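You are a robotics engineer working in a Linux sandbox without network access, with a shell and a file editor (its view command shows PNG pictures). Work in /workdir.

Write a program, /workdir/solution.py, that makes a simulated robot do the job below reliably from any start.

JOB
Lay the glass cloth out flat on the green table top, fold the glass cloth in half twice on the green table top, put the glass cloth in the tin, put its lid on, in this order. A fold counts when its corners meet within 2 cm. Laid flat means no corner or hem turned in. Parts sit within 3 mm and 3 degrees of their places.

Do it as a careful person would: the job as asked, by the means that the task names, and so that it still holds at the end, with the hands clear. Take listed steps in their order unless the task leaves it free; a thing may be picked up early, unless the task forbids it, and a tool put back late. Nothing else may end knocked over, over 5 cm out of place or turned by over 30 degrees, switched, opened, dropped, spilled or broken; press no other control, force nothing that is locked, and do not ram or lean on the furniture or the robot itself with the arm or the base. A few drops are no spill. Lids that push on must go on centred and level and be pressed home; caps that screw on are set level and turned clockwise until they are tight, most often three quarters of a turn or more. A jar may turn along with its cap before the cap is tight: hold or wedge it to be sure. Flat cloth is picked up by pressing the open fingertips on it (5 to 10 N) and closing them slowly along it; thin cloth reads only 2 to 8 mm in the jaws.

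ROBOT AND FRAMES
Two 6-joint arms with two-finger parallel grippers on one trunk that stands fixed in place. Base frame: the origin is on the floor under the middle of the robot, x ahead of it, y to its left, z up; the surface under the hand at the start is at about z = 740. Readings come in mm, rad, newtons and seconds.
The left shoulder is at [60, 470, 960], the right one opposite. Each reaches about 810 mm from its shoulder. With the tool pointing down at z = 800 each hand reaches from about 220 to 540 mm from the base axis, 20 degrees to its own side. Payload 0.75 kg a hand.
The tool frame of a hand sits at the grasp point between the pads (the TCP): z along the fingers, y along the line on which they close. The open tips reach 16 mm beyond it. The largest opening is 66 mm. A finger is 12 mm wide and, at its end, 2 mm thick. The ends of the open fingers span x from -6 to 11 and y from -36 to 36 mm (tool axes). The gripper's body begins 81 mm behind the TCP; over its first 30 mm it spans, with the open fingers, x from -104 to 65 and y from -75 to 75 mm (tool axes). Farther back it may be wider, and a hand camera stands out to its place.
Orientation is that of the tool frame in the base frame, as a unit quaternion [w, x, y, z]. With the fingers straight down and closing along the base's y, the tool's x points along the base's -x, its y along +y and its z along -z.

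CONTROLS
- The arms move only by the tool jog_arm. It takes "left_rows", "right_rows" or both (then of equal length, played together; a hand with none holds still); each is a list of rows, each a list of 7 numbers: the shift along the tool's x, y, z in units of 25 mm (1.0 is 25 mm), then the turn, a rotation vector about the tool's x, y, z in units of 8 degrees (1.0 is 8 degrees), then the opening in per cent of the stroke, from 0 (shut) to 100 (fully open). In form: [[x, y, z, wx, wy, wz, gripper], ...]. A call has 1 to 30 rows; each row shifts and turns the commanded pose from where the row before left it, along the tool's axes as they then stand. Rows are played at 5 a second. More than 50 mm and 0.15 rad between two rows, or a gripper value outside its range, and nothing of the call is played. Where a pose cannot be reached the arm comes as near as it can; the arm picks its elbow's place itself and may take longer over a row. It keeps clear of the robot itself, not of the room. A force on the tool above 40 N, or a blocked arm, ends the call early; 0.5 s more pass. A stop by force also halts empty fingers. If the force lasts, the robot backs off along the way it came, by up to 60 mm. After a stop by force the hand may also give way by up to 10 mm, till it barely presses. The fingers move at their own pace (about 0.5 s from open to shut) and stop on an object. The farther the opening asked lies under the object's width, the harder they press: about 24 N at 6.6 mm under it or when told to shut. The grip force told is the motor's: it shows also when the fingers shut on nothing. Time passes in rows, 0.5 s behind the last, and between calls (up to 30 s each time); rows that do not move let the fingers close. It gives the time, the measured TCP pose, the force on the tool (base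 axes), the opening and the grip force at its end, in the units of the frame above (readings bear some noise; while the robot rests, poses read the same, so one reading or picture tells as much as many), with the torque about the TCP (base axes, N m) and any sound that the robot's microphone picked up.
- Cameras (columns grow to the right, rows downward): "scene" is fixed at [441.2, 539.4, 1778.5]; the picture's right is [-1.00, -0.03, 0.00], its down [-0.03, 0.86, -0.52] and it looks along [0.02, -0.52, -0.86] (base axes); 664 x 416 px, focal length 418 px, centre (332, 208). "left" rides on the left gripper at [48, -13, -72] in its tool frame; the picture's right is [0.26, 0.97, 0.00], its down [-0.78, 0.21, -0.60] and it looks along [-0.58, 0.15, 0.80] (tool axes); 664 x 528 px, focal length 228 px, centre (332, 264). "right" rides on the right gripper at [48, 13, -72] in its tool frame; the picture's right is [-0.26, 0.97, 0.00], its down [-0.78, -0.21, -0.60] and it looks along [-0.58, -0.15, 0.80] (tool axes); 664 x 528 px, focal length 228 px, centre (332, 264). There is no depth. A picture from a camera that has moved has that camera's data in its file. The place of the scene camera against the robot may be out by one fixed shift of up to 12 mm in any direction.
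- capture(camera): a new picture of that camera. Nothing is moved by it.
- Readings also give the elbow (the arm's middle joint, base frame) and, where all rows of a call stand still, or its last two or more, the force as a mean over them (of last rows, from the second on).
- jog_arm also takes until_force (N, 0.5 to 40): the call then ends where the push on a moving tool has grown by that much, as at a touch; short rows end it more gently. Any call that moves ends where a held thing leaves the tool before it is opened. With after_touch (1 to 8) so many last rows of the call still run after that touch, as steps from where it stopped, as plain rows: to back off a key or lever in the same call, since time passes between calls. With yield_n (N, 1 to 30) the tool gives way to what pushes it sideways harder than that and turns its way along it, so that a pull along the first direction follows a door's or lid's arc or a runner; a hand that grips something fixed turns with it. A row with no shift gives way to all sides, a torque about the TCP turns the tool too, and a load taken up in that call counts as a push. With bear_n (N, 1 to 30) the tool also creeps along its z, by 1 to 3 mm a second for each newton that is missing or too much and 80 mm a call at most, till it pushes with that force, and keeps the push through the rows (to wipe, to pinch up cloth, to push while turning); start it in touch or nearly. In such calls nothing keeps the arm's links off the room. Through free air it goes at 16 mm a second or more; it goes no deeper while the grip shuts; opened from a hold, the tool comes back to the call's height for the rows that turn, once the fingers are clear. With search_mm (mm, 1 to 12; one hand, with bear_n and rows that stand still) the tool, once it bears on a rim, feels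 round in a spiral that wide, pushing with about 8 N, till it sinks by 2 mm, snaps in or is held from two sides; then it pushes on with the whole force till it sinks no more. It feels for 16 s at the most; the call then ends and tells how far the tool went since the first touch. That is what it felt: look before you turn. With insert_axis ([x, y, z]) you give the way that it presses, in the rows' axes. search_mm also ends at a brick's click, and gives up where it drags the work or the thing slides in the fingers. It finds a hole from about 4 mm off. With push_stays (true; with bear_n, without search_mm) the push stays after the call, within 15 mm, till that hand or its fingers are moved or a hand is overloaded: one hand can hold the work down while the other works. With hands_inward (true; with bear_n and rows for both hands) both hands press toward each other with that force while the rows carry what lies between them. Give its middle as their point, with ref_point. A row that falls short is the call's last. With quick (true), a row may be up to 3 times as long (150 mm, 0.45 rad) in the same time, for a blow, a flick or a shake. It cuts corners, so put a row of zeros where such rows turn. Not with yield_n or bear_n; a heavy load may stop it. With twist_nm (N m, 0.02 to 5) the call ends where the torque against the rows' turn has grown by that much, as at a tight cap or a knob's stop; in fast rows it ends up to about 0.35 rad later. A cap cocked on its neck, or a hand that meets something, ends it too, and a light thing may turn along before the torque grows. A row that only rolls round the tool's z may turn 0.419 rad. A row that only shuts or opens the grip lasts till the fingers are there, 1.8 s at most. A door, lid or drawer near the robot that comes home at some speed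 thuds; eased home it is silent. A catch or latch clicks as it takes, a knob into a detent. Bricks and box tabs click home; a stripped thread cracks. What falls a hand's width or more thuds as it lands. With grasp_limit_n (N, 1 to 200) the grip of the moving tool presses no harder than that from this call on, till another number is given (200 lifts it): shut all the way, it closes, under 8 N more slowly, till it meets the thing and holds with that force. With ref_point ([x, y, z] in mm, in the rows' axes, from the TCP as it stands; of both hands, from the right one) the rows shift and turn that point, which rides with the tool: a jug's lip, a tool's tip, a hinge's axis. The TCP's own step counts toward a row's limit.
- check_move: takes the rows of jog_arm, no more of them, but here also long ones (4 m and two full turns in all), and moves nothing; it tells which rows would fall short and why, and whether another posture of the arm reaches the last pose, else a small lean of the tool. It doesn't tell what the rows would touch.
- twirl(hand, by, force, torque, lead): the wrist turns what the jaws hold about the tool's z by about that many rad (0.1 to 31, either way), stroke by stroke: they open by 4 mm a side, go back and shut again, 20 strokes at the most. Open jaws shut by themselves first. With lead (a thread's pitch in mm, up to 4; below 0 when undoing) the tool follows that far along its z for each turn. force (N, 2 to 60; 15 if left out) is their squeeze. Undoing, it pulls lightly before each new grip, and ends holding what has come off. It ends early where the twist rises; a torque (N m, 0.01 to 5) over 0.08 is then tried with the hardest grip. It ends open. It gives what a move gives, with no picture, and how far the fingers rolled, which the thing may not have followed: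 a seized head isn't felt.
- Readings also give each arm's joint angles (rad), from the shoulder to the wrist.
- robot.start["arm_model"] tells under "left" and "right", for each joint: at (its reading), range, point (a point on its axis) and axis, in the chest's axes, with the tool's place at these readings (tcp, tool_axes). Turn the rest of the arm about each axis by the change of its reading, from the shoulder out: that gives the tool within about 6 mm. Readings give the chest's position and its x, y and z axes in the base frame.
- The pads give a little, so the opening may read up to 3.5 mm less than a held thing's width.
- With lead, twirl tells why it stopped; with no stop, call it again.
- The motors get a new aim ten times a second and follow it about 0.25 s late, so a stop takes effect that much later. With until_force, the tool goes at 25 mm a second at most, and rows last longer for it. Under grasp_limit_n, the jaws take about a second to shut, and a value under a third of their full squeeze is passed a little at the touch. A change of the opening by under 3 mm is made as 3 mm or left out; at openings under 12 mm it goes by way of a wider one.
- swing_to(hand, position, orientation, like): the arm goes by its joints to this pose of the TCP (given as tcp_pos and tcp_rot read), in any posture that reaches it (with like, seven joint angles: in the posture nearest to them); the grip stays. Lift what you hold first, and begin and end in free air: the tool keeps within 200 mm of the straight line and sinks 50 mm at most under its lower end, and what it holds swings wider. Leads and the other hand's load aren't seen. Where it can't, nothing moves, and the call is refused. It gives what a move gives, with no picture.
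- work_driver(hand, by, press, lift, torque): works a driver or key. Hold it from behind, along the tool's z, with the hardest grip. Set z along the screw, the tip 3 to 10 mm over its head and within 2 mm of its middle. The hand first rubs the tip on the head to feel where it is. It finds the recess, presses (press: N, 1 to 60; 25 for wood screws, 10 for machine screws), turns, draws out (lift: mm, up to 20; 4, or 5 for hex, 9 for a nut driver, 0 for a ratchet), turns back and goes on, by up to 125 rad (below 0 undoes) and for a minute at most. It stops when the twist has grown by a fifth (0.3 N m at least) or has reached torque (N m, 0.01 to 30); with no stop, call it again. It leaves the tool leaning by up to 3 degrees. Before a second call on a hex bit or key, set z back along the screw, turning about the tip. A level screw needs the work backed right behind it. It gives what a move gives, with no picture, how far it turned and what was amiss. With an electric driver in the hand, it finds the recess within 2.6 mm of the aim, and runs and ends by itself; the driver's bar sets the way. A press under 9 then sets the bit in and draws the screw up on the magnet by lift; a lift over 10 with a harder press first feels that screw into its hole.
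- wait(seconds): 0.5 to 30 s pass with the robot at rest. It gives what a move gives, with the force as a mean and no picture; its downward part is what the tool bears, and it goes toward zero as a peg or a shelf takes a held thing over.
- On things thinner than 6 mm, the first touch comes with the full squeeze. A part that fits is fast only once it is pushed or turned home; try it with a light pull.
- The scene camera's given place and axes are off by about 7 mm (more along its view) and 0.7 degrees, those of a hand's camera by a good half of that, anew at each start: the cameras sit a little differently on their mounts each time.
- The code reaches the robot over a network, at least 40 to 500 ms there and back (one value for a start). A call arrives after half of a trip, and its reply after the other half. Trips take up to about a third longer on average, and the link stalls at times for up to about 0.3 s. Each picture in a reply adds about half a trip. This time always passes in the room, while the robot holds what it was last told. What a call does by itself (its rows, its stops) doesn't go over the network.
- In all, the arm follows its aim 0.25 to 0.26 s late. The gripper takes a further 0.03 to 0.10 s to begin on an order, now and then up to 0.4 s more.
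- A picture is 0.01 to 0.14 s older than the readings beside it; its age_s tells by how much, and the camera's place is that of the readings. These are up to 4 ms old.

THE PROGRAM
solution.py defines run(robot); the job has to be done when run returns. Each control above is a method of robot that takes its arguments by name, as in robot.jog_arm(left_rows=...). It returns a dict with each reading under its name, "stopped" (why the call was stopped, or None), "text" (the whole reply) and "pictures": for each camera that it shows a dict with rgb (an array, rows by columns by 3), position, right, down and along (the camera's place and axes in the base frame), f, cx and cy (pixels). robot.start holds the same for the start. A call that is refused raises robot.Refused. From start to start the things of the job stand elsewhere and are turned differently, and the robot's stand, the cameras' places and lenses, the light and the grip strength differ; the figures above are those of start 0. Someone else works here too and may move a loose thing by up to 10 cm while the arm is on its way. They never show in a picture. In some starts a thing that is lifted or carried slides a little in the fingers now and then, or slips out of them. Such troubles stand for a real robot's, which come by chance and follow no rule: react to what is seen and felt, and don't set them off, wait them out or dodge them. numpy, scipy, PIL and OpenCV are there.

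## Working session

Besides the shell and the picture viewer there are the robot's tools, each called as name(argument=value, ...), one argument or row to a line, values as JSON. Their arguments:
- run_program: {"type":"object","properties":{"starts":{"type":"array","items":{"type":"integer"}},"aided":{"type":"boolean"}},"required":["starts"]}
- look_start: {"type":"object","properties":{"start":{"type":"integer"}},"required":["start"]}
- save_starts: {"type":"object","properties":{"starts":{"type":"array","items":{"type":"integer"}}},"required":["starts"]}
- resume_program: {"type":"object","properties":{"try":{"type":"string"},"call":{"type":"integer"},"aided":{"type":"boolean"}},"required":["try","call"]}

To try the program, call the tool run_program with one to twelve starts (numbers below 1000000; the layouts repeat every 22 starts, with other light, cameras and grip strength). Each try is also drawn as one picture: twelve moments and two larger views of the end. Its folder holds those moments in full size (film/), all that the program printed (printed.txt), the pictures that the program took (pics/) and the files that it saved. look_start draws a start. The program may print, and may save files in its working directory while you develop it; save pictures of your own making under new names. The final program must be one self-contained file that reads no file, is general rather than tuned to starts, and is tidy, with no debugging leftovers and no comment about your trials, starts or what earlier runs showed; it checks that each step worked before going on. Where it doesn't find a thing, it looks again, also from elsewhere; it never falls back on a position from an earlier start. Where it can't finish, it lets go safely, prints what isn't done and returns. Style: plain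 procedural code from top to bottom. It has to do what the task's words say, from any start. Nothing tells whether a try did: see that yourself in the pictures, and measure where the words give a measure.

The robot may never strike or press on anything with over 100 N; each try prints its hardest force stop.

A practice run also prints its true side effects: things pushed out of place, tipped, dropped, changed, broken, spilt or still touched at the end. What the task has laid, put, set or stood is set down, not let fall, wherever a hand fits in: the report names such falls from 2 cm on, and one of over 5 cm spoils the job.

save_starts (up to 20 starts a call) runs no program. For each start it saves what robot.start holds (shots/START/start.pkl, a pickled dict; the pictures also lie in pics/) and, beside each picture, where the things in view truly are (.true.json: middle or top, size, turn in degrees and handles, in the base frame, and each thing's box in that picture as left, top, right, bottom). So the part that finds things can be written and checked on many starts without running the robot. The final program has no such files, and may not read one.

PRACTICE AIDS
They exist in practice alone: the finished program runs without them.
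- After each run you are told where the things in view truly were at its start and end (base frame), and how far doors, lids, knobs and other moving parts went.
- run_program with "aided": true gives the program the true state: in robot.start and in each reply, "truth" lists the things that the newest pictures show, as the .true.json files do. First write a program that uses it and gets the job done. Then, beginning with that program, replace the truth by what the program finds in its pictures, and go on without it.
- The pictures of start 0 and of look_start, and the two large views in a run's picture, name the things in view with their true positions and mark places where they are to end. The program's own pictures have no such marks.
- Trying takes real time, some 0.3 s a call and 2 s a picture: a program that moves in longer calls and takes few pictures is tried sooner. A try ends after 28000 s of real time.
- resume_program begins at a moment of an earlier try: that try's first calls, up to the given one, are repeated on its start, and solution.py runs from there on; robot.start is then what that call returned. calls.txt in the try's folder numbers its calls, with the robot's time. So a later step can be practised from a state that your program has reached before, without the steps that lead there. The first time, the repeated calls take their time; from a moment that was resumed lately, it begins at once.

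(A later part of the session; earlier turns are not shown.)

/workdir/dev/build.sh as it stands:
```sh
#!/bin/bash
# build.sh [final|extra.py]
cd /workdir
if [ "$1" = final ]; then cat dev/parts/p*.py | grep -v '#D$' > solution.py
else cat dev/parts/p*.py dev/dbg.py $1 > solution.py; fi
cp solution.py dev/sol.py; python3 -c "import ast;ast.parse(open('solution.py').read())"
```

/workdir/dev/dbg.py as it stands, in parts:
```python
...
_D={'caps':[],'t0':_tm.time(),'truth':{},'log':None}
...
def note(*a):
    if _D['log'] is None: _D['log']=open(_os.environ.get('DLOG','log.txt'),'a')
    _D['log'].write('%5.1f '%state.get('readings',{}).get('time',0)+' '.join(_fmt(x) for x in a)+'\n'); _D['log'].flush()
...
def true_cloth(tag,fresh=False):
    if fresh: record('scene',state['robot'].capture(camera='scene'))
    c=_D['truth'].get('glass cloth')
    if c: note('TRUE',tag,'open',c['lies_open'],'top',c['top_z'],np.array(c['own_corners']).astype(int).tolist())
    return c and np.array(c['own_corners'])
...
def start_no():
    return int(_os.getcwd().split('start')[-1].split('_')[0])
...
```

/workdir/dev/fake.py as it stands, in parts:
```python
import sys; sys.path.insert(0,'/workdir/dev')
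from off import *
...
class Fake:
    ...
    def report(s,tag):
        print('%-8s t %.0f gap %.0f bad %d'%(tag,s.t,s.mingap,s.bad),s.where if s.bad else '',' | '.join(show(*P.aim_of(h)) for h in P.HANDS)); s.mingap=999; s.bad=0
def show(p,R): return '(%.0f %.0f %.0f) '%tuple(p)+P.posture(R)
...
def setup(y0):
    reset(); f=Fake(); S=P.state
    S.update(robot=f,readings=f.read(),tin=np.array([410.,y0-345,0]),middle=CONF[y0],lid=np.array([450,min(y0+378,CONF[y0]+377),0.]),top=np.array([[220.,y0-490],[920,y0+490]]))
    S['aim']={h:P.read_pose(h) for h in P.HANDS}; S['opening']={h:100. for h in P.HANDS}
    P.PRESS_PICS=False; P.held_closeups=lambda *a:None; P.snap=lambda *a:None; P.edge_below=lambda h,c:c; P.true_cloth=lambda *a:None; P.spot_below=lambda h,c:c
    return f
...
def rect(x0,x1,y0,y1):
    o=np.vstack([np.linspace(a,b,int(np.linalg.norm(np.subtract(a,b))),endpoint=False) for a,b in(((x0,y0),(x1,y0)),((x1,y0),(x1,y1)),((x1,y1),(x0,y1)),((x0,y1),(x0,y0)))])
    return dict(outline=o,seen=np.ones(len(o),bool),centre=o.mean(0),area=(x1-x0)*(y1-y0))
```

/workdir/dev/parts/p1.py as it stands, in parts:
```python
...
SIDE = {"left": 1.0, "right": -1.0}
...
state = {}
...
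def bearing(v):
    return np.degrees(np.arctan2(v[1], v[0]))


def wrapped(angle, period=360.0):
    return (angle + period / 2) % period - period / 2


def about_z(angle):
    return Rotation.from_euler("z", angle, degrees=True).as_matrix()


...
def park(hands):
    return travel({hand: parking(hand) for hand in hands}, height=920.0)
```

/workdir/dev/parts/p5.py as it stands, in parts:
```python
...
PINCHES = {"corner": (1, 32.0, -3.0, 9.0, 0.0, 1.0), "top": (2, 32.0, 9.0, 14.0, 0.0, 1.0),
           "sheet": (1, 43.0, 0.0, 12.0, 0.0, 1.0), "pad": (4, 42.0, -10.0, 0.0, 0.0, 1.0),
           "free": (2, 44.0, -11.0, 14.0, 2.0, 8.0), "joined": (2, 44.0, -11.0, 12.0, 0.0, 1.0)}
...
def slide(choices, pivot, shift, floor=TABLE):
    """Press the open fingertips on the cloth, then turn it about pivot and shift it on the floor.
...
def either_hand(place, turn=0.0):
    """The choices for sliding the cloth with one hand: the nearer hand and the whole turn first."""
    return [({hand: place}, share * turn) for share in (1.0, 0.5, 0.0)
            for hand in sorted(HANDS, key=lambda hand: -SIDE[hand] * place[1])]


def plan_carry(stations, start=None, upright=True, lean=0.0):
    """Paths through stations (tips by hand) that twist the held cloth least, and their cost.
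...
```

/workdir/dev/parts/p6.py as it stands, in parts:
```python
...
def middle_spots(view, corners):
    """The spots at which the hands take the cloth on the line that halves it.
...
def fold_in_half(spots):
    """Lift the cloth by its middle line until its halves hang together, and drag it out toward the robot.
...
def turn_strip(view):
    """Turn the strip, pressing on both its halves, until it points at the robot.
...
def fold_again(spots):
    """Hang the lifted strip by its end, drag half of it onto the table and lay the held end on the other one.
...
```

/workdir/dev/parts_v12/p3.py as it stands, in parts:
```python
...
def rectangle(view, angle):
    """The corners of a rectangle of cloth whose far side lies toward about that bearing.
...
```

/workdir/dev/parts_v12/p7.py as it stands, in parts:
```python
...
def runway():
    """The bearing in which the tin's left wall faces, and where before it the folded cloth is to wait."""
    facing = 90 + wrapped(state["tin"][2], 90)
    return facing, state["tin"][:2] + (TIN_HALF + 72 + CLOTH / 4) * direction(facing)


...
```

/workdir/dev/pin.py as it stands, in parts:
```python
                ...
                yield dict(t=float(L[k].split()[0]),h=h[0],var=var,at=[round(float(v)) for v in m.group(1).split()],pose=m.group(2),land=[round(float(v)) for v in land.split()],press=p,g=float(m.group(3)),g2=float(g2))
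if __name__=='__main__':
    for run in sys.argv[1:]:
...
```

```bash
cd /workdir; cat > dev/x23.py <<'EOF'
_run,_fc,_es=run,folded_corners,end_spots
_G={'n':0,'plan':'A'}
def folded_corners(view):
    r=_fc(view); c=true_cloth('chk'); k=2 if state['folds']==1 else 3
    d=sorted(float(np.linalg.norm((c[i]-c[j])[:k])) for i in range(4) for j in range(i))
    worst=d[1] if state['folds']==1 else d[5]; note('JUDGE',state['folds'],bool(r),worst)
    if worst>(24 if state['folds']==1 else 22): return None
    if not r:
        r=rectangle(view,state['spine']+180)
        if r: state['spine']=bearing(r[0]['place']-r[1]['place'])+90
    return r
RECIPES={'A':((2,44.,-11.,14.,2.,8.),(2,44.,-11.,12.,0.,1.)),
         'B':((2,44.,-11.,14.,4.5,8.),(2,44.,-11.,12.,0.,1.)),
         'C':((2,58.,-10.,14.,1.5,8.),(2,58.,-10.,12.,0.,1.))}
_le=lift_end
def end_spots(corners):
    PINCHES['free'],PINCHES['joined']=RECIPES[_G['plan'][_G['n']%len(_G['plan'])]]
    return _es(corners)
def lift_end(spots):
    note('TRIAL',_G['plan'][_G['n']%len(_G['plan'])]); _G['n']+=1
    return _le(spots)
STARTS=[0,1,2,3,4,5,7,9,10,13,6,16]
def run(robot):
    k=STARTS.index(start_no()); _D['limit']=520; _G['plan']=['AB','BA','CA','AC'][k%4]
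    _run(robot)
EOF
cat > dev/t9.py <<'EOF'
import sys,os,time; sys.path.insert(0,'/workdir/dev')
import fake, sol as S, numpy as np
from fake import *
op,ol,oc=S.pinch,S.let_go,S.carry
V=os.environ.get('V')
def pin(spots,axes):
    f.held=4.5; op(spots,axes); f.report('pinch')
def lg(h,*a,**k):
    f.report('end'); ol(h,*a,**k)
def ca(st,sp,**k):
    p,c=S.plan_carry(st,**k); r=oc(st,sp,**k)
    if V:
        for w in zip(*p.values()): print('      ',' | '.join(show(*x[:2]) for x in w))
    if c/len(st)>110 or f.bad or f.mingap<15: f.report('c %.0f'%(c/len(st)))
    return r
S.pinch,S.let_go,S.carry=pin,lg,ca; S.measure_tin=lambda *a:None; S.pairs=S.draw=S.dump_state=S.true_thing=S.closeup=S.ends=lambda *a:None
S.note=lambda *a:print(*a) if a[0] in('lay','slide','TRIAL') else None
S.to_middle_line=lambda *a:np.zeros(2); S.table_view=lambda *a:None; S.redness=lambda *a:np.zeros(3); S.lies_bare=lambda *a:True
def R(c,a,l,w):
    v=rect(-l/2,l/2,-w/2,w/2); v['outline']=v['outline']@S.about_z(a)[:2,:2].T+c; v['centre']=np.array(c); return v
def prep(y0):
    global f
    f=setup(y0); S.state.update(failed=[],hung=0,pulls=0,done=0,lays=0,misses=0,folds=0,spine=0.); S.state['pinched']={}; print('==',y0)
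    S.find=lambda s,k,n=None,l=0:(n,); S.state['top'][0,0]=210
    S.true_cloth=lambda *a:np.array([[0,0,900],[0,0,900],[1,0,0],[1,0,0.]])
    S.lower_corners=lambda near:{h:{'place':near+[-15,S.SIDE[h]*87],'inward':-45*S.SIDE[h]} for h in S.HANDS}
    S.state['lid']=np.array([590.,y0+370,0]); return f
if __name__=='__main__':
  for y0 in [int(a) for a in sys.argv[1:]] or (-135,-85,-35,65,165):
    prep(y0); m=S.state['middle']
    S.fold_in_half(S.middle_spots(None,S.rectangle(R([427,m],0,350,350),0))); S.park(S.HANDS)
    S.state.update(folds=1,spine=180.); v=R([400,m],0,175,350); print(bool(S._fc(v)),S.state['spine'])
    c=S.turn_strip(v); f.report('slid'); print(S.state['spine'],c)
    for plan in 'AC':
        S._G['plan']=plan; S.park(S.HANDS)
        sp=S.end_spots(S._fc(R(c,0,350,175))); print(S.lift_end(sp), S.fold_again(sp)); f.report('done')
    for sp,dx in ((0.,-65),):
        S.park(S.HANDS); S.state.update(folds=2,spine=sp); v=R(c+[dx,0],0,175,175); p=S._fc(v); fa,ce=S.runway(); S.slide(S.either_hand(v['centre'],S.wrapped(fa+180-sp)),v['centre'],ce-v['centre']); f.report('padslid')
EOF
dev/build.sh dev/x23.py; cd /tmp; time python3 /workdir/dev/t9.py 2>&1 | cut -c1-220; cat /workdir/dev/fake.py
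```

```text
== -135
pinch    t 14 gap 47 bad 0  (427 75 754) hd -90 tl -0 ro 0 | (427 -251 754) hd 90 tl -0 ro 0
end      t 22 gap 43 bad 0  (320 75 751) hd -90 tl 5 ro 35 | (320 -251 751) hd 90 tl -10 ro -35
True 180.0
slide {'right': array([ 400., -188.]), 'left': array([400.,  37.])} 90.0
slid     t 44 gap 31 bad 0  (330 -22 830) hd -55 tl -0 ro 0 | (553 -30 830) hd 63 tl 30 ro 0
270.0 [458.  -26.4]
TRIAL A
pinch    t 65 gap 6 bad 0  (317 45 754) hd 85 tl 0 ro -2 | (315 -102 754) hd 90 tl 28 ro 0
True True
done     t 85 gap 36 bad 0  (345 82 830) hd 86 tl -10 ro 0 | (345 -145 830) hd 91 tl 30 ro 0
TRIAL C
pinch    t 108 gap 34 bad 0  (329 47 754) hd 90 tl -4 ro -1 | (329 -102 754) hd 90 tl 28 ro 0
True True
done     t 129 gap 36 bad 0  (352 84 830) hd 90 tl -5 ro 0 | (352 -145 830) hd 90 tl 30 ro 0
slide {'right': array([393. , -26.4])} -90.0
padslid  t 147 gap 84 bad 0  (150 200 930) hd -70 tl -0 ro 0 | (407 -213 830) hd 5 tl -0 ro 0
== -85
pinch    t 13 gap 48 bad 0  (427 121 754) hd -90 tl -0 ro 0 | (427 -205 754) hd 90 tl -0 ro 0
end      t 22 gap 48 bad 0  (320 121 751) hd -90 tl 5 ro 35 | (320 -205 751) hd 90 tl -5 ro -35
True 180.0
slide {'right': array([ 400., -142.]), 'left': array([400.,  83.])} 90.0
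slid     t 43 gap 33 bad 0  (330 -9 830) hd -52 tl -0 ro 0 | (553 -17 830) hd 66 tl 33 ro 0
270.0 [458.  -12.6]
TRIAL A
pinch    t 67 gap 14 bad 0  (317 61 754) hd 90 tl -4 ro -2 | (315 -88 754) hd 90 tl 28 ro 0
True True
done     t 87 gap 36 bad 0  (345 97 830) hd 91 tl -5 ro 0 | (345 -132 830) hd 91 tl 30 ro 0
TRIAL C
pinch    t 110 gap 35 bad 0  (329 61 754) hd 90 tl -4 ro -1 | (329 -88 754) hd 90 tl 28 ro 0
True True
done     t 131 gap 36 bad 0  (352 97 830) hd 90 tl -5 ro 0 | (352 -132 830) hd 90 tl 30 ro 0
slide {'right': array([393. , -12.6])} -90.0
padslid  t 149 gap 78 bad 0  (150 200 930) hd -70 tl -0 ro 0 | (407 -163 830) hd 6 tl -0 ro 0
== -35
pinch    t 13 gap 48 bad 0  (427 163 754) hd -90 tl -0 ro 0 | (427 -163 754) hd 90 tl -0 ro 0
end      t 22 gap 48 bad 0  (320 163 751) hd -90 tl 0 ro 35 | (320 -163 751) hd 90 tl -0 ro -35
True 180.0
slide {'right': array([ 400., -100.]), 'left': array([400., 125.])} 90.0
slid     t 42 gap 36 bad 0  (330 3 830) hd -50 tl -0 ro 0 | (555 -3 830) hd 68 tl 36 ro 0
270.0 [458.   0.]
TRIAL A
pinch    t 65 gap 20 bad 0  (317 73 754) hd 90 tl -4 ro -2 | (315 -76 754) hd 90 tl 28 ro 0
True True
done     t 86 gap 36 bad 0  (345 110 830) hd 91 tl -5 ro 0 | (345 -119 830) hd 91 tl 30 ro 0
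TRIAL C
pinch    t 108 gap 35 bad 0  (329 74 754) hd 90 tl -4 ro -1 | (329 -76 754) hd 90 tl 28 ro 0
True True
done     t 129 gap 36 bad 0  (352 110 830) hd 90 tl -5 ro 0 | (352 -119 830) hd 90 tl 30 ro 0
slide {'left': array([393.,   0.])} -90.0
padslid  t 147 gap 108 bad 0  (407 -104 830) hd -61 tl 30 ro 0 | (150 -200 930) hd 70 tl -0 ro 0
== 65
pinch    t 13 gap 48 bad 0  (427 209 754) hd -90 tl -0 ro 0 | (427 -117 754) hd 90 tl -0 ro 0
end      t 22 gap 48 bad 0  (320 209 751) hd -90 tl -5 ro 35 | (320 -117 751) hd 90 tl 5 ro -35
True 180.0
slide {'right': array([400., -54.]), 'left': array([400., 171.])} 90.0
slid     t 44 gap 37 bad 0  (328 4 830) hd 32 tl -0 ro 0 | (555 -4 830) hd 51 tl 33 ro 0
270.0 [458.   0.]
TRIAL A
pinch    t 65 gap 24 bad 16 ('right', array([311.5, -79.4, 734. ]), np.True_) (317 73 754) hd 90 tl -4 ro -2 | (315 -74 754) hd 95 tl 24 ro 0
True True
done     t 86 gap 28 bad 0  (344 110 830) hd 91 tl -20 ro 0 | (344 -117 830) hd 96 tl 25 ro -0
TRIAL C
pinch    t 109 gap 23 bad 16 ('right', array([325.2, -78.8, 733.9]), np.True_) (329 74 754) hd 90 tl -4 ro -1 | (329 -73 754) hd 95 tl 24 ro 0
True True
done     t 130 gap 27 bad 0  (352 111 830) hd 90 tl -20 ro 0 | (352 -116 830) hd 95 tl 25 ro 0
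slide {'left': array([393.,   0.])} -90.0
padslid  t 147 gap 108 bad 0  (407 -4 830) hd -79 tl 6 ro 0 | (150 -200 930) hd 70 tl -0 ro 0
== 165
pinch    t 14 gap 68 bad 0  (427 309 754) hd -90 tl -0 ro 0 | (427 -17 754) hd 90 tl 8 ro 0
end      t 23 gap 51 bad 0  (320 309 751) hd -90 tl -5 ro 25 | (320 -17 751) hd 90 tl 10 ro -35
True 180.0
slide {'left': array([400., 246.]), 'right': array([400.,  21.])} -90.0
slid     t 45 gap 38 bad 0  (553 66 830) hd -58 tl 21 ro 0 | (329 57 830) hd 17 tl 12 ro 0
90.0 [458.   62.7]
TRIAL A
pinch    t 66 gap 21 bad 2 ('right', array([289. ,  -6.7, 782. ]), np.False_) (315 138 754) hd -90 tl 28 ro 0 | (317 -9 754) hd -85 tl 0 ro 2
True True
done     t 86 gap 36 bad 0  (345 181 830) hd -91 tl 30 ro -0 | (345 -46 830) hd -86 tl -10 ro 0
TRIAL C
pinch    t 109 gap 32 bad 0  (329 138 754) hd -90 tl 28 ro 0 | (329 -8 754) hd -85 tl -0 ro 1
True True
done     t 129 gap 36 bad 0  (352 180 830) hd -90 tl 30 ro 0 | (352 -46 830) hd -85 tl -10 ro 0
slide {'left': array([393. ,  62.7])} -90.0
padslid  t 146 gap 112 bad 0  (407 95 830) hd -95 tl -0 ro 0 | (150 -200 930) hd 70 tl -0 ro 0
import sys; sys.path.insert(0,'/workdir/dev')
from off import *
from scipy.spatial.transform import Rotation as Rot
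class Fake:
    Refused=RuntimeError
    def __init__(s,verbose=True):
        s.pose={h:(P.parking(h)[0]-P.parking(h)[1]@P.TIP,P.parking(h)[1]) for h in P.HANDS}; s.g={h:66. for h in P.HANDS}; s.t=0; s.mingap=999; s.bad=0; s.held=2.5
    def read(s):
        r={'time':s.t,'stopped':None,'text':''}
        for h,(p,R) in s.pose.items():
            x,y,z,w=Rot.from_matrix(R).as_quat(); tip=p+R@P.TIP
            r.update({h+'_tcp_pos':list(p),h+'_tcp_rot':[w,x,y,z],h+'_grip_width':s.g[h],h+'_joint angles':[0]*7,h+'_force':[0,0,max(0,742-tip[2])*1.5]})
        return r
    def jog_arm(s,**k):
        n=max(len(v) for a,v in k.items() if a.endswith('_rows')); assert n<=30
        for i in range(n):
            for h in P.HANDS:
                if h+'_rows' in k:
                    r=np.array(k[h+'_rows'][i]); p,R=s.pose[h]
                    assert np.linalg.norm(r[:3])<=2 and np.linalg.norm(r[3:6])*8<=8.59
                    s.pose[h]=(p+R@r[:3]*25,R@Rot.from_rotvec(np.radians(r[3:6]*8)).as_matrix()); s.g[h]=max(s.held,r[6]*.66)
                    p,R=s.pose[h]
                    if not P.within_reach(h,p+R@P.TIP,R,-8) or not P.clear_of_things(p+R@P.TIP+[3,0,8],R): s.bad+=1; s.where=(h,p+R@P.TIP,P.within_reach(h,p+R@P.TIP,R,-8))
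            s.mingap=min(s.mingap,P.gap_between(*[P.arm_balls(h,p+R@P.TIP,R) for h,(p,R) in s.pose.items()]))
        s.t+=n*.2+.7
        return s.read()
    def swing_to(s,**k): return s.read()
    def report(s,tag):
        print('%-8s t %.0f gap %.0f bad %d'%(tag,s.t,s.mingap,s.bad),s.where if s.bad else '',' | '.join(show(*P.aim_of(h)) for h in P.HANDS)); s.mingap=999; s.bad=0
def show(p,R): return '(%.0f %.0f %.0f) '%tuple(p)+P.posture(R)
CONF={-35:0,65:46,-135:-88,-85:-42,165:146}
def setup(y0):
    reset(); f=Fake(); S=P.state
    S.update(robot=f,readings=f.read(),tin=np.array([410.,y0-345,0]),middle=CONF[y0],lid=np.array([450,min(y0+378,CONF[y0]+377),0.]),top=np.array([[220.,y0-490],[920,y0+490]]))
    S['aim']={h:P.read_pose(h) for h in P.HANDS}; S['opening']={h:100. for h in P.HANDS}
    P.PRESS_PICS=False; P.held_closeups=lambda *a:None; P.snap=lambda *a:None; P.edge_below=lambda h,c:c; P.true_cloth=lambda *a:None; P.spot_below=lambda h,c:c
    return f
def corner(x,y,inw,i=0): return dict(place=np.array([x,y],float),inward=inw,angles=np.array([95,92,90.]),index=i)
def rect(x0,x1,y0,y1):
    o=np.vstack([np.linspace(a,b,int(np.linalg.norm(np.subtract(a,b))),endpoint=False) for a,b in(((x0,y0),(x1,y0)),((x1,y0),(x1,y1)),((x1,y1),(x0,y1)),((x0,y1),(x0,y0)))])
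    return dict(outline=o,seen=np.ones(len(o),bool),centre=o.mean(0),area=(x1-x0)*(y1-y0))
real	0m25.171s
user	0m23.065s
sys	0m1.333s
```

run_program(
  starts=[0,1,2,3,4,5,7,9,10,13,6,16],
  aided=true,
)

```text
start 0: the program ran to its end; ended at 529 s after 380 calls; force stops 0; side effects: none; picture: runs/044_start0/film.png
truly, at the start (base frame, mm): glass cloth middle [490.0, -174.0, 761.0], its own corners [[417.0, -138.0, 741.0], [398.0, -264.0, 741.0], [547.0, -149.0, 771.0], [539.0, -61.0, 741.0]], 24% lying open; green table top top [570.0, -135.0, 740.0], turned 90.0 degrees; tin top [410.0, -480.0, 744.0], turned -90.0 degrees; tin lid middle [502.0, 192.0, 757.0], turned 142.0 degrees; tin middle [410.0, -480.0, 765.0], turned -90.0 degrees
truly, at the end (base frame, mm): glass cloth middle [425.0, -97.0, 742.0], its own corners [[608.0, -182.0, 744.0], [260.0, -234.0, 748.0], [237.0, 63.0, 746.0], [590.0, 83.0, 752.0]], 89% lying open; green table top top [570.0, -135.0, 740.0], turned 90.0 degrees; tin top [410.0, -480.0, 744.0], turned -90.0 degrees; tin lid middle [591.0, 227.0, 757.0], turned -179.0 degrees; tube sleeve middle [363.0, 429.0, 775.0], turned -90.0 degrees; tube sleeve middle [411.0, 429.0, 775.0], turned -90.0 degrees; tube sleeve middle [363.0, 475.0, 775.0], turned -90.0 degrees; tube sleeve middle [411.0, 475.0, 775.0], turned -90.0 degrees; blue sample tube middle [459.0, 429.0, 785.0], turned -90.0 degrees; tube sleeve middle [363.0, 521.0, 775.0], turned -90.0 degrees; tin middle [410.0, -480.0, 765.0], turned -90.0 degrees; centrifuge tube rack middle [435.0, 475.0, 755.0], turned -90.0 degrees; red sample tube middle [459.0, 475.0, 785.0], turned -90.0 degrees
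Not done: laying the cloth flat, folding it twice, putting it in the tin, putting the lid on (debug time limit).

start 1: the program ran to its end; ended at 533 s after 343 calls; force stops 0; side effects: none; picture: runs/044_start1/film.png
truly, at the start (base frame, mm): glass cloth middle [470.0, -3.0, 761.0], its own corners [[381.0, 41.0, 741.0], [388.0, -84.0, 741.0], [502.0, -14.0, 804.0], [493.0, 113.0, 742.0]], 22% lying open; green table top top [570.0, -35.0, 740.0], turned 90.0 degrees; tin top [410.0, -380.0, 744.0], turned -90.0 degrees; tin lid middle [396.0, 251.0, 757.0], turned 18.0 degrees; tin middle [410.0, -380.0, 765.0], turned -90.0 degrees
truly, at the end (base frame, mm): glass cloth middle [489.0, 20.0, 752.0], its own corners [[348.0, 177.0, 764.0], [554.0, -42.0, 747.0], [472.0, -53.0, 741.0], [532.0, -48.0, 753.0]], 26% lying open; green table top top [570.0, -35.0, 740.0], turned 90.0 degrees; tin top [410.0, -380.0, 744.0], turned -90.0 degrees; tin lid middle [636.0, 348.0, 757.0], turned -2.0 degrees; tin middle [410.0, -380.0, 765.0], turned -90.0 degrees; tube sleeve middle [363.0, 529.0, 775.0], turned -90.0 degrees; tube sleeve middle [411.0, 529.0, 775.0], turned -90.0 degrees
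Not done: laying the cloth flat, folding it twice, putting it in the tin, putting the lid on (debug time limit).

start 2: the program ran to its end; ended at 546 s after 319 calls; force stops 0; side effects: none; picture: runs/044_start2/film.png
truly, at the start (base frame, mm): glass cloth middle [484.0, 13.0, 756.0], its own corners [[417.0, 82.0, 752.0], [364.0, -34.0, 741.0], [557.0, -22.0, 741.0], [584.0, 106.0, 742.0]], 30% lying open; green table top top [570.0, -35.0, 740.0], turned 90.0 degrees; tin top [410.0, -380.0, 744.0], turned -90.0 degrees; tin lid middle [443.0, 275.0, 757.0], turned 82.0 degrees; tin middle [410.0, -380.0, 765.0], turned -90.0 degrees
truly, at the end (base frame, mm): glass cloth middle [338.0, 35.0, 749.0], its own corners [[293.0, 43.0, 742.0], [492.0, 32.0, 759.0], [256.0, -97.0, 743.0], [274.0, 50.0, 747.0]], 44% lying open; green table top top [570.0, -35.0, 740.0], turned 90.0 degrees; tin top [410.0, -380.0, 744.0], turned -90.0 degrees; tin lid middle [590.0, 345.0, 757.0], turned 90.0 degrees; tin middle [410.0, -380.0, 765.0], turned -90.0 degrees; tube sleeve middle [363.0, 529.0, 775.0], turned -90.0 degrees
Not done: laying the cloth flat, folding it twice, putting it in the tin, putting the lid on (debug time limit).

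start 3: the program ran to its end; ended at 533 s after 380 calls; force stops 0; side effects: none; picture: runs/044_start3/film.png
truly, at the start (base frame, mm): glass cloth middle [469.0, -72.0, 761.0], its own corners [[389.0, -28.0, 741.0], [388.0, -174.0, 741.0], [515.0, -68.0, 741.0], [428.0, 49.0, 741.0]], 25% lying open; green table top top [570.0, -35.0, 740.0], turned 90.0 degrees; tin top [410.0, -380.0, 744.0], turned -90.0 degrees; tin lid middle [428.0, 221.0, 757.0], turned 176.0 degrees; tin middle [410.0, -380.0, 765.0], turned -90.0 degrees
truly, at the end (base frame, mm): glass cloth middle [456.0, 0.0, 743.0], its own corners [[288.0, 96.0, 741.0], [634.0, 61.0, 741.0], [638.0, 67.0, 741.0], [288.0, 102.0, 743.0]], 49% lying open; green table top top [570.0, -35.0, 740.0], turned 90.0 degrees; tin top [410.0, -380.0, 744.0], turned -90.0 degrees; tin lid middle [589.0, 339.0, 757.0], turned -180.0 degrees; tin middle [410.0, -380.0, 765.0], turned -90.0 degrees; tube sleeve middle [363.0, 529.0, 775.0], turned -90.0 degrees
Not done: folding it twice, putting it in the tin, putting the lid on (debug time limit).

start 4: the program ran to its end; ended at 538 s after 285 calls; force stops 0; side effects: none; picture: runs/044_start4/film.png
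truly, at the start (base frame, mm): glass cloth middle [493.0, -51.0, 758.0], its own corners [[419.0, 7.0, 741.0], [373.0, -97.0, 741.0], [569.0, -58.0, 741.0], [543.0, 69.0, 741.0]], 28% lying open; green table top top [570.0, -35.0, 740.0], turned 90.0 degrees; tin top [410.0, -380.0, 744.0], turned -90.0 degrees; tin lid middle [438.0, 262.0, 757.0], turned -104.0 degrees; tin middle [410.0, -380.0, 765.0], turned -90.0 degrees
truly, at the end (base frame, mm): glass cloth middle [447.0, -11.0, 742.0], its own corners [[633.0, -112.0, 760.0], [296.0, -125.0, 752.0], [253.0, 137.0, 748.0], [601.0, 175.0, 741.0]], 87% lying open; green table top top [570.0, -35.0, 740.0], turned 90.0 degrees; tin top [410.0, -380.0, 744.0], turned -90.0 degrees; tin lid middle [589.0, 350.0, 757.0], turned -90.0 degrees; tin middle [410.0, -380.0, 765.0], turned -90.0 degrees; tube sleeve middle [363.0, 529.0, 775.0], turned -90.0 degrees
Not done: laying the cloth flat, folding it twice, putting it in the tin, putting the lid on (debug time limit).

start 5: the program ran to its end; ended at 560 s after 392 calls; force stops 0; side effects: none; picture: runs/044_start5/film.png
truly, at the start (base frame, mm): glass cloth middle [574.0, 64.0, 758.0], its own corners [[491.0, 125.0, 741.0], [473.0, -9.0, 741.0], [636.0, 42.0, 741.0], [656.0, 188.0, 741.0]], 27% lying open; green table top top [570.0, 65.0, 740.0], turned 90.0 degrees; tin top [410.0, -280.0, 744.0], turned -90.0 degrees; tin lid middle [559.0, 361.0, 757.0], turned 133.0 degrees; tin middle [410.0, -280.0, 765.0], turned -90.0 degrees
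truly, at the end (base frame, mm): glass cloth middle [339.0, 40.0, 746.0], its own corners [[256.0, 286.0, 749.0], [489.0, 35.0, 760.0], [240.0, -170.0, 745.0], [460.0, 21.0, 742.0]], 48% lying open; green table top top [570.0, 65.0, 740.0], turned 90.0 degrees; tin top [411.0, -285.0, 744.0], turned -88.0 degrees; tin lid middle [587.0, 442.0, 757.0], turned 180.0 degrees; tin middle [411.0, -285.0, 765.0], turned -88.0 degrees
Not done: laying the cloth flat, folding it twice, putting it in the tin, putting the lid on (debug time limit).

start 7: the program ran to its end; ended at 580 s after 320 calls; force stops 0; side effects: none; picture: runs/044_start7/film.png
truly, at the start (base frame, mm): glass cloth middle [530.0, 42.0, 759.0], its own corners [[440.0, 112.0, 741.0], [407.0, -23.0, 741.0], [622.0, 29.0, 759.0], [642.0, 150.0, 741.0]], 26% lying open; green table top top [570.0, 65.0, 740.0], turned 90.0 degrees; tin top [410.0, -280.0, 744.0], turned -90.0 degrees; tin lid middle [597.0, 414.0, 757.0], turned -2.0 degrees; tin middle [410.0, -280.0, 765.0], turned -90.0 degrees
truly, at the end (base frame, mm): glass cloth middle [429.0, 4.0, 744.0], its own corners [[262.0, -143.0, 741.0], [537.0, -97.0, 741.0], [610.0, 166.0, 746.0], [255.0, 167.0, 746.0]], 81% lying open; green table top top [570.0, 65.0, 740.0], turned 90.0 degrees; tin top [412.0, -286.0, 744.0], turned -88.0 degrees; tin lid middle [597.0, 414.0, 757.0], turned -2.0 degrees; tin middle [412.0, -286.0, 765.0], turned -88.0 degrees
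Not done: laying the cloth flat, folding it twice, putting it in the tin, putting the lid on (debug time limit).

start 9: the program ran to its end; ended at 552 s after 313 calls; force stops 0; side effects: none; picture: runs/044_start9/film.png
truly, at the start (base frame, mm): glass cloth middle [476.0, -150.0, 759.0], its own corners [[386.0, -132.0, 741.0], [399.0, -252.0, 741.0], [546.0, -132.0, 741.0], [444.0, -41.0, 741.0]], 24% lying open; green table top top [570.0, -135.0, 740.0], turned 90.0 degrees; tin top [410.0, -480.0, 744.0], turned -90.0 degrees; tin lid middle [408.0, 161.0, 757.0], turned -57.0 degrees; tin middle [410.0, -480.0, 765.0], turned -90.0 degrees
truly, at the end (base frame, mm): glass cloth middle [415.0, -91.0, 748.0], its own corners [[226.0, 37.0, 743.0], [564.0, 17.0, 753.0], [571.0, -82.0, 743.0], [380.0, -158.0, 747.0]], 55% lying open; green table top top [570.0, -135.0, 740.0], turned 90.0 degrees; tin top [410.0, -480.0, 744.0], turned -90.0 degrees; tin lid middle [586.0, 246.0, 757.0], turned 0.0 degrees; tube sleeve middle [363.0, 429.0, 775.0], turned -90.0 degrees; tube sleeve middle [411.0, 429.0, 775.0], turned -90.0 degrees; tube sleeve middle [363.0, 475.0, 775.0], turned -90.0 degrees; tube sleeve middle [411.0, 475.0, 775.0], turned -90.0 degrees; blue sample tube middle [459.0, 429.0, 785.0], turned -90.0 degrees; tube sleeve middle [363.0, 521.0, 775.0], turned -90.0 degrees; tin middle [410.0, -480.0, 765.0], turned -90.0 degrees; centrifuge tube rack middle [435.0, 475.0, 755.0], turned -90.0 degrees; red sample tube middle [459.0, 475.0, 785.0], turned -90.0 degrees; tube sleeve middle [411.0, 521.0, 775.0], turned -90.0 degrees
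Not done: laying the cloth flat, folding it twice, putting it in the tin, putting the lid on (debug time limit).

start 10: the program ran to its end; ended at 531 s after 341 calls; force stops 0; side effects: none; picture: runs/044_start10/film.png
truly, at the start (base frame, mm): glass cloth middle [487.0, -16.0, 762.0], its own corners [[416.0, 32.0, 744.0], [393.0, -82.0, 741.0], [547.0, -28.0, 741.0], [526.0, 94.0, 741.0]], 26% lying open; green table top top [570.0, -35.0, 740.0], turned 90.0 degrees; tin top [410.0, -380.0, 744.0], turned -90.0 degrees; tin lid middle [529.0, 247.0, 757.0], turned -1.0 degrees; tin middle [410.0, -380.0, 765.0], turned -90.0 degrees
truly, at the end (base frame, mm): glass cloth middle [434.0, -38.0, 744.0], its own corners [[265.0, 106.0, 747.0], [609.0, 43.0, 753.0], [626.0, -69.0, 754.0], [299.0, 35.0, 748.0]], 59% lying open; green table top top [570.0, -35.0, 740.0], turned 90.0 degrees; tin top [410.0, -385.0, 744.0], turned -90.0 degrees; tin lid middle [596.0, 339.0, 757.0], turned 0.0 degrees; tin middle [410.0, -385.0, 765.0], turned -90.0 degrees; tube sleeve middle [363.0, 529.0, 775.0], turned -90.0 degrees; tube sleeve middle [411.0, 529.0, 775.0], turned -90.0 degrees
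Not done: laying the cloth flat, folding it twice, putting it in the tin, putting the lid on (debug time limit).

start 13: the program ran to its end; ended at 451 s after 321 calls; force stops 1, the hardest at 40 N; side effects: none; picture: runs/044_start13/film.png
truly, at the start (base frame, mm): glass cloth middle [418.0, -74.0, 767.0], its own corners [[351.0, -31.0, 741.0], [344.0, -169.0, 741.0], [473.0, -56.0, 813.0], [391.0, 36.0, 741.0]], 21% lying open; green table top top [570.0, -85.0, 740.0], turned 90.0 degrees; tin top [410.0, -430.0, 744.0], turned -90.0 degrees; tin lid middle [461.0, 222.0, 757.0], turned 17.0 degrees; tin middle [410.0, -430.0, 765.0], turned -90.0 degrees
truly, at the end (base frame, mm): green table top top [570.0, -85.0, 740.0], turned 90.0 degrees; tin lid middle [409.0, -430.0, 799.0], turned 0.0 degrees; tube sleeve middle [363.0, 479.0, 775.0], turned -90.0 degrees; tin middle [410.0, -430.0, 765.0], turned -90.0 degrees; tube sleeve middle [411.0, 479.0, 775.0], turned -90.0 degrees; tube sleeve middle [363.0, 525.0, 775.0], turned -90.0 degrees; blue sample tube middle [459.0, 479.0, 785.0], turned -90.0 degrees; tube sleeve middle [411.0, 525.0, 775.0], turned -90.0 degrees

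start 6: the program ran to its end; ended at 546 s after 368 calls; force stops 0; side effects: none; picture: runs/044_start6/film.png
truly, at the start (base frame, mm): glass cloth middle [465.0, -1.0, 764.0], its own corners [[409.0, 48.0, 749.0], [372.0, -93.0, 741.0], [538.0, -2.0, 747.0], [461.0, 72.0, 741.0]], 22% lying open; green table top top [570.0, -35.0, 740.0], turned 90.0 degrees; tin top [410.0, -380.0, 744.0], turned -90.0 degrees; tin lid middle [450.0, 277.0, 757.0], turned -157.0 degrees; tin middle [410.0, -380.0, 765.0], turned -90.0 degrees
truly, at the end (base frame, mm): glass cloth middle [423.0, 15.0, 742.0], its own corners [[588.0, 158.0, 751.0], [609.0, -121.0, 758.0], [267.0, -170.0, 752.0], [257.0, 65.0, 755.0]], 85% lying open; green table top top [570.0, -35.0, 740.0], turned 90.0 degrees; tin top [410.0, -380.0, 744.0], turned -90.0 degrees; tin lid middle [589.0, 333.0, 757.0], turned 180.0 degrees; tin middle [410.0, -380.0, 765.0], turned -90.0 degrees; tube sleeve middle [363.0, 529.0, 775.0], turned -90.0 degrees
Not done: laying the cloth flat, folding it twice, putting it in the tin, putting the lid on (debug time limit).

start 16: the program ran to its end; ended at 539 s after 291 calls; force stops 0; side effects: none; picture: runs/044_start16/film.png
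truly, at the start (base frame, mm): glass cloth middle [533.0, 161.0, 759.0], its own corners [[448.0, 174.0, 742.0], [485.0, 44.0, 741.0], [581.0, 172.0, 741.0], [506.0, 286.0, 741.0]], 25% lying open; green table top top [570.0, 165.0, 740.0], turned 90.0 degrees; tin top [410.0, -180.0, 744.0], turned -90.0 degrees; tin lid middle [415.0, 484.0, 757.0], turned 57.0 degrees; tin middle [410.0, -180.0, 765.0], turned -90.0 degrees
truly, at the end (base frame, mm): glass cloth middle [444.0, 165.0, 744.0], its own corners [[285.0, -13.0, 748.0], [296.0, 321.0, 741.0], [580.0, 321.0, 778.0], [529.0, 32.0, 748.0]], 77% lying open; green table top top [570.0, 165.0, 740.0], turned 90.0 degrees; tin top [415.0, -228.0, 744.0], turned -102.0 degrees; tin lid middle [587.0, 541.0, 757.0], turned 89.0 degrees; tin middle [415.0, -228.0, 765.0], turned -102.0 degrees
Not done: laying the cloth flat, folding it twice, putting it in the tin, putting the lid on (debug time limit).
```

```bash
cd /workdir; cat dev/lg.sh; G='ROUND|JUDGE|TRIAL|ENDS|bare|lower|SLIP|EMPTY|LOST|AIM|PAIRS (PAD|INTIN|TIN|FINAL)' W=190 dev/lg.sh 044 0 1 2 3
```

```text
#!/bin/bash
# lg.sh run starts... : compact log
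r=$1; shift
for s in "$@"; do echo "== $s"; grep -E "${G:-ROUND|EMPTY|SLIP|LOST|UNFIN|FOLD|pull|TRUE (hang|fold)|corner .*\(\)$}" runs/${r}_start$s/log.txt | cut -c1-${W:-130}; done
== 0
 27.4 ROUND 0 0 area 0.24
 58.6 ROUND 0 1 area 0.32
 79.8 EMPTY (left)
 91.8 EMPTY (left)
138.5 ROUND 0 2 area 0.90
154.2 EMPTY (left)
189.7 ROUND 0 3 area 1.04
232.8 ROUND 0 4 area 1.06
268.3 ROUND 1 4 area 0.54
268.3 JUDGE 1 True 10.3
286.9 ROUND 1 4 area 0.54
286.9 JUDGE 1 True 8.6
286.9 TRIAL A
307.8 ENDS taken (-5 5 6) (-4 5 19) hp 13 lp 20 low (315 -17 -6) (321 -9 11) max 326 tip (308 56 753) g (2.70 8.7)
309.5 ENDS lifted (-4 5 7) (-2 5 20) hp 13 lp 21 low (283 -16 -45) (289 -8 -27) max 295 tip (340 55 792) g (2.70 8.7)
309.5 bare? left 0.00 1.00
318.3 ENDS out (-5 8 4) (-7 10 18) hp 14 lp 36 low (-263 -11 -132) (-254 23 -139) max 297 tip (539 56 880) g (2.70 8.7)
318.3 lower [285.1 76.0] [281.0 -113.6] -1.26 189.7 21.9
322.9 ENDS near (-4 5 6) (-4 6 19) hp 13 lp 35 low (-69 -15 -85) (-61 18 -92) max 125 tip (345 60 833) g (2.70 8.7)
327.8 ENDS laid (-4 5 5) (-4 6 19) hp 14 lp 37 low (-26 -20 -11) (-19 15 -19) max 45 tip (300 62 760) g (2.70 8.7)
327.8 AIM [-4.9 0.49 -0.00] ([-0.71 -1.48 8.0] [1.80 1.21 4.1])
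329.2 ENDS opened (-20 11 10) (-17 3 19) hp 12 lp 37 low (-27 -20 -11) (-19 15 -18) max 39 tip (300 62 759) g (32.7 31.9)
331.1 ENDS up (-24 -23 -78) (-25 -29 -65) hp 14 lp 37 low (-22 -59 -80) (-14 -24 -87) max 37 tip (295 101 828) g (32.7 31.9)
336.8 ROUND 2 4 area 0.28
336.8 JUDGE 2 True 36.6
363.5 EMPTY (right)
400.1 ROUND 0 5 area 0.58
442.3 ROUND 0 6 area 0.73
481.4 ROUND 0 6 area 0.92
525.6 ROUND 0 6 area 0.94
528.6 PAIRS FINAL (266 298 352 354 445 458)
== 1
 29.4 ROUND 0 0 area 0.23
 69.5 ROUND 0 1 area 0.34
125.8 ROUND 0 2 area 1.00
172.5 ROUND 0 3 area 1.05
207.7 ROUND 1 3 area 0.53
207.7 JUDGE 1 True 6.1
227.2 ROUND 1 3 area 0.53
227.2 JUDGE 1 True 6.1
227.2 TRIAL B
254.6 ENDS taken (-4 14 3) (-3 14 7) hp 4 lp 16 low (313 7 -6) (313 10 10) max 317 tip (312 72 747) g (4.0 4.4)
257.2 ENDS lifted (-4 14 2) (-3 14 5) hp 3 lp 16 low (281 8 -49) (281 11 -33) max 290 tip (344 71 790) g (4.0 4.4)
257.2 bare? left 0.00 1.00
266.7 ENDS out (-5 9 1) (-4 9 6) hp 5 lp 36 low (-262 2 -130) (-244 33 -136) max 292 tip (543 71 877) g (4.0 4.4)
266.7 lower [217.1 34.1] [218.0 -191.9] 0.24 226.1 1.01
266.7 SLIPPED left=([543.2 71.1 876.9] 4.0) right=([542.2 -74.2 879.9] 4.4)
282.9 ROUND 1 3 area 0.46
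282.9 JUDGE 1 False 36.7
317.9 ROUND 0 4 area 0.46
367.7 ROUND 0 5 area 0.63
412.4 ROUND 0 6 area 0.91
444.0 LOST stopped in row 2 (left hand): the held thing left the tool; the commanded pose is now the measured one ((left [376.4 155.9 1143.6] [183.5 152.4 1120.3]) (right [376.3 -156.4 1141.
444.0 SLIPPED left=([376.2 157.6 1125.8] 0.00) right=([376.2 -153.6 1125.6] 1.70)
462.3 ROUND 0 6 area 0.28
495.4 ROUND 0 6 area 0.25
513.4 LOST stopped in row 5 (left hand): the held thing left the tool; the commanded pose is now the measured one ((left [340.3 33.7 755.1] [349.6 35.6 747.5])) (left joints allow a turn abo
528.7 ROUND 0 6 area 0.27
532.8 PAIRS FINAL (24 61 83 262 291 301)
== 2
 33.0 ROUND 0 0 area 0.30
 72.8 ROUND 0 1 area 0.46
123.2 ROUND 0 2 area 0.79
173.7 ROUND 0 3 area 0.83
224.3 ROUND 0 4 area 0.84
276.4 ROUND 0 5 area 1.05
331.3 ROUND 0 6 area 1.06
375.1 ROUND 1 6 area 0.54
375.1 JUDGE 1 True 6.4
396.6 ROUND 1 6 area 0.53
396.6 JUDGE 1 True 5.7
396.6 TRIAL C
422.9 ENDS taken (-5 10 0) (-5 9 13) hp 13 lp 8 low (301 6 -8) (298 10 -2) max 307 tip (327 73 749) g (3.4 3.5)
426.1 ENDS lifted (-4 10 1) (-4 9 13) hp 12 lp 9 low (270 5 -48) (266 10 -42) max 281 tip (359 73 789) g (3.4 3.5)
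426.1 bare? left 0.00 1.00
437.2 ENDS out (-2 8 -3) (-4 11 9) hp 13 lp 47 low (-238 -11 -128) (-214 29 -136) max 272 tip (541 72 879) g (3.4 3.5)
437.2 lower [330.3 104.2] [308.8 -93.1] -6.2 198.5 26.6
437.2 SLIPPED left=([540.9 72.3 878.9] 3.4) right=([542.9 -68.5 879.1] 3.5)
450.9 ROUND 1 6 area 0.41
450.9 JUDGE 1 False 47.4
509.6 ROUND 0 6 area 0.41
541.2 ROUND 0 6 area 0.44
545.6 PAIRS FINAL (21 145 148 200 219 269)
== 3
 27.1 ROUND 0 0 area 0.25
 54.4 ROUND 0 1 area 0.34
 98.2 ROUND 0 2 area 1.01
141.8 ROUND 0 3 area 1.05
157.9 EMPTY (right)
191.5 ROUND 1 3 area 0.53
191.5 JUDGE 1 True 28.6
235.0 ROUND 0 4 area 0.96
276.1 ROUND 0 5 area 1.04
308.1 ROUND 1 5 area 0.53
308.1 JUDGE 1 True 3.2
326.5 ROUND 1 5 area 0.52
326.5 JUDGE 1 True 3.0
326.5 TRIAL A
352.1 ENDS taken (-24 1 -8) (0 3 20) hp 37 lp 10 low (326 -3 2) (329 -3 -8) max 353 tip (303 88 749) g (2.00 4.3)
353.9 ENDS lifted (-51 -22 -50) (1 4 20) hp 91 lp 10 low (294 -2 -40) (297 -2 -50) max 349 tip (335 87 791) g (2.00 4.3)
353.9 bare? left 0.09 0.91
362.7 ENDS out (-68 -174 -103) (-1 6 16) hp 226 lp 134 low (-242 10 -136) (-284 -117 -128) max 341 tip (539 87 879) g (2.00 4.3)
362.7 lower [290.2 93.1] [285.8 -138.5] -1.10 231.6 46.3
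362.7 SLIPPED left=([539.3 86.9 878.9] 2.00) right=([541.0 -71.0 878.8] 4.3)
373.7 ROUND 1 5 area 0.52
373.7 JUDGE 1 False 168.9
393.4 EMPTY (right)
441.6 ROUND 0 6 area 1.03
462.7 EMPTY (right)
476.3 EMPTY (right)
510.9 ROUND 1 6 area 0.51
510.9 JUDGE 1 True 6.4
529.3 ROUND 1 6 area 0.50
532.5 PAIRS FINAL (6 7)
```

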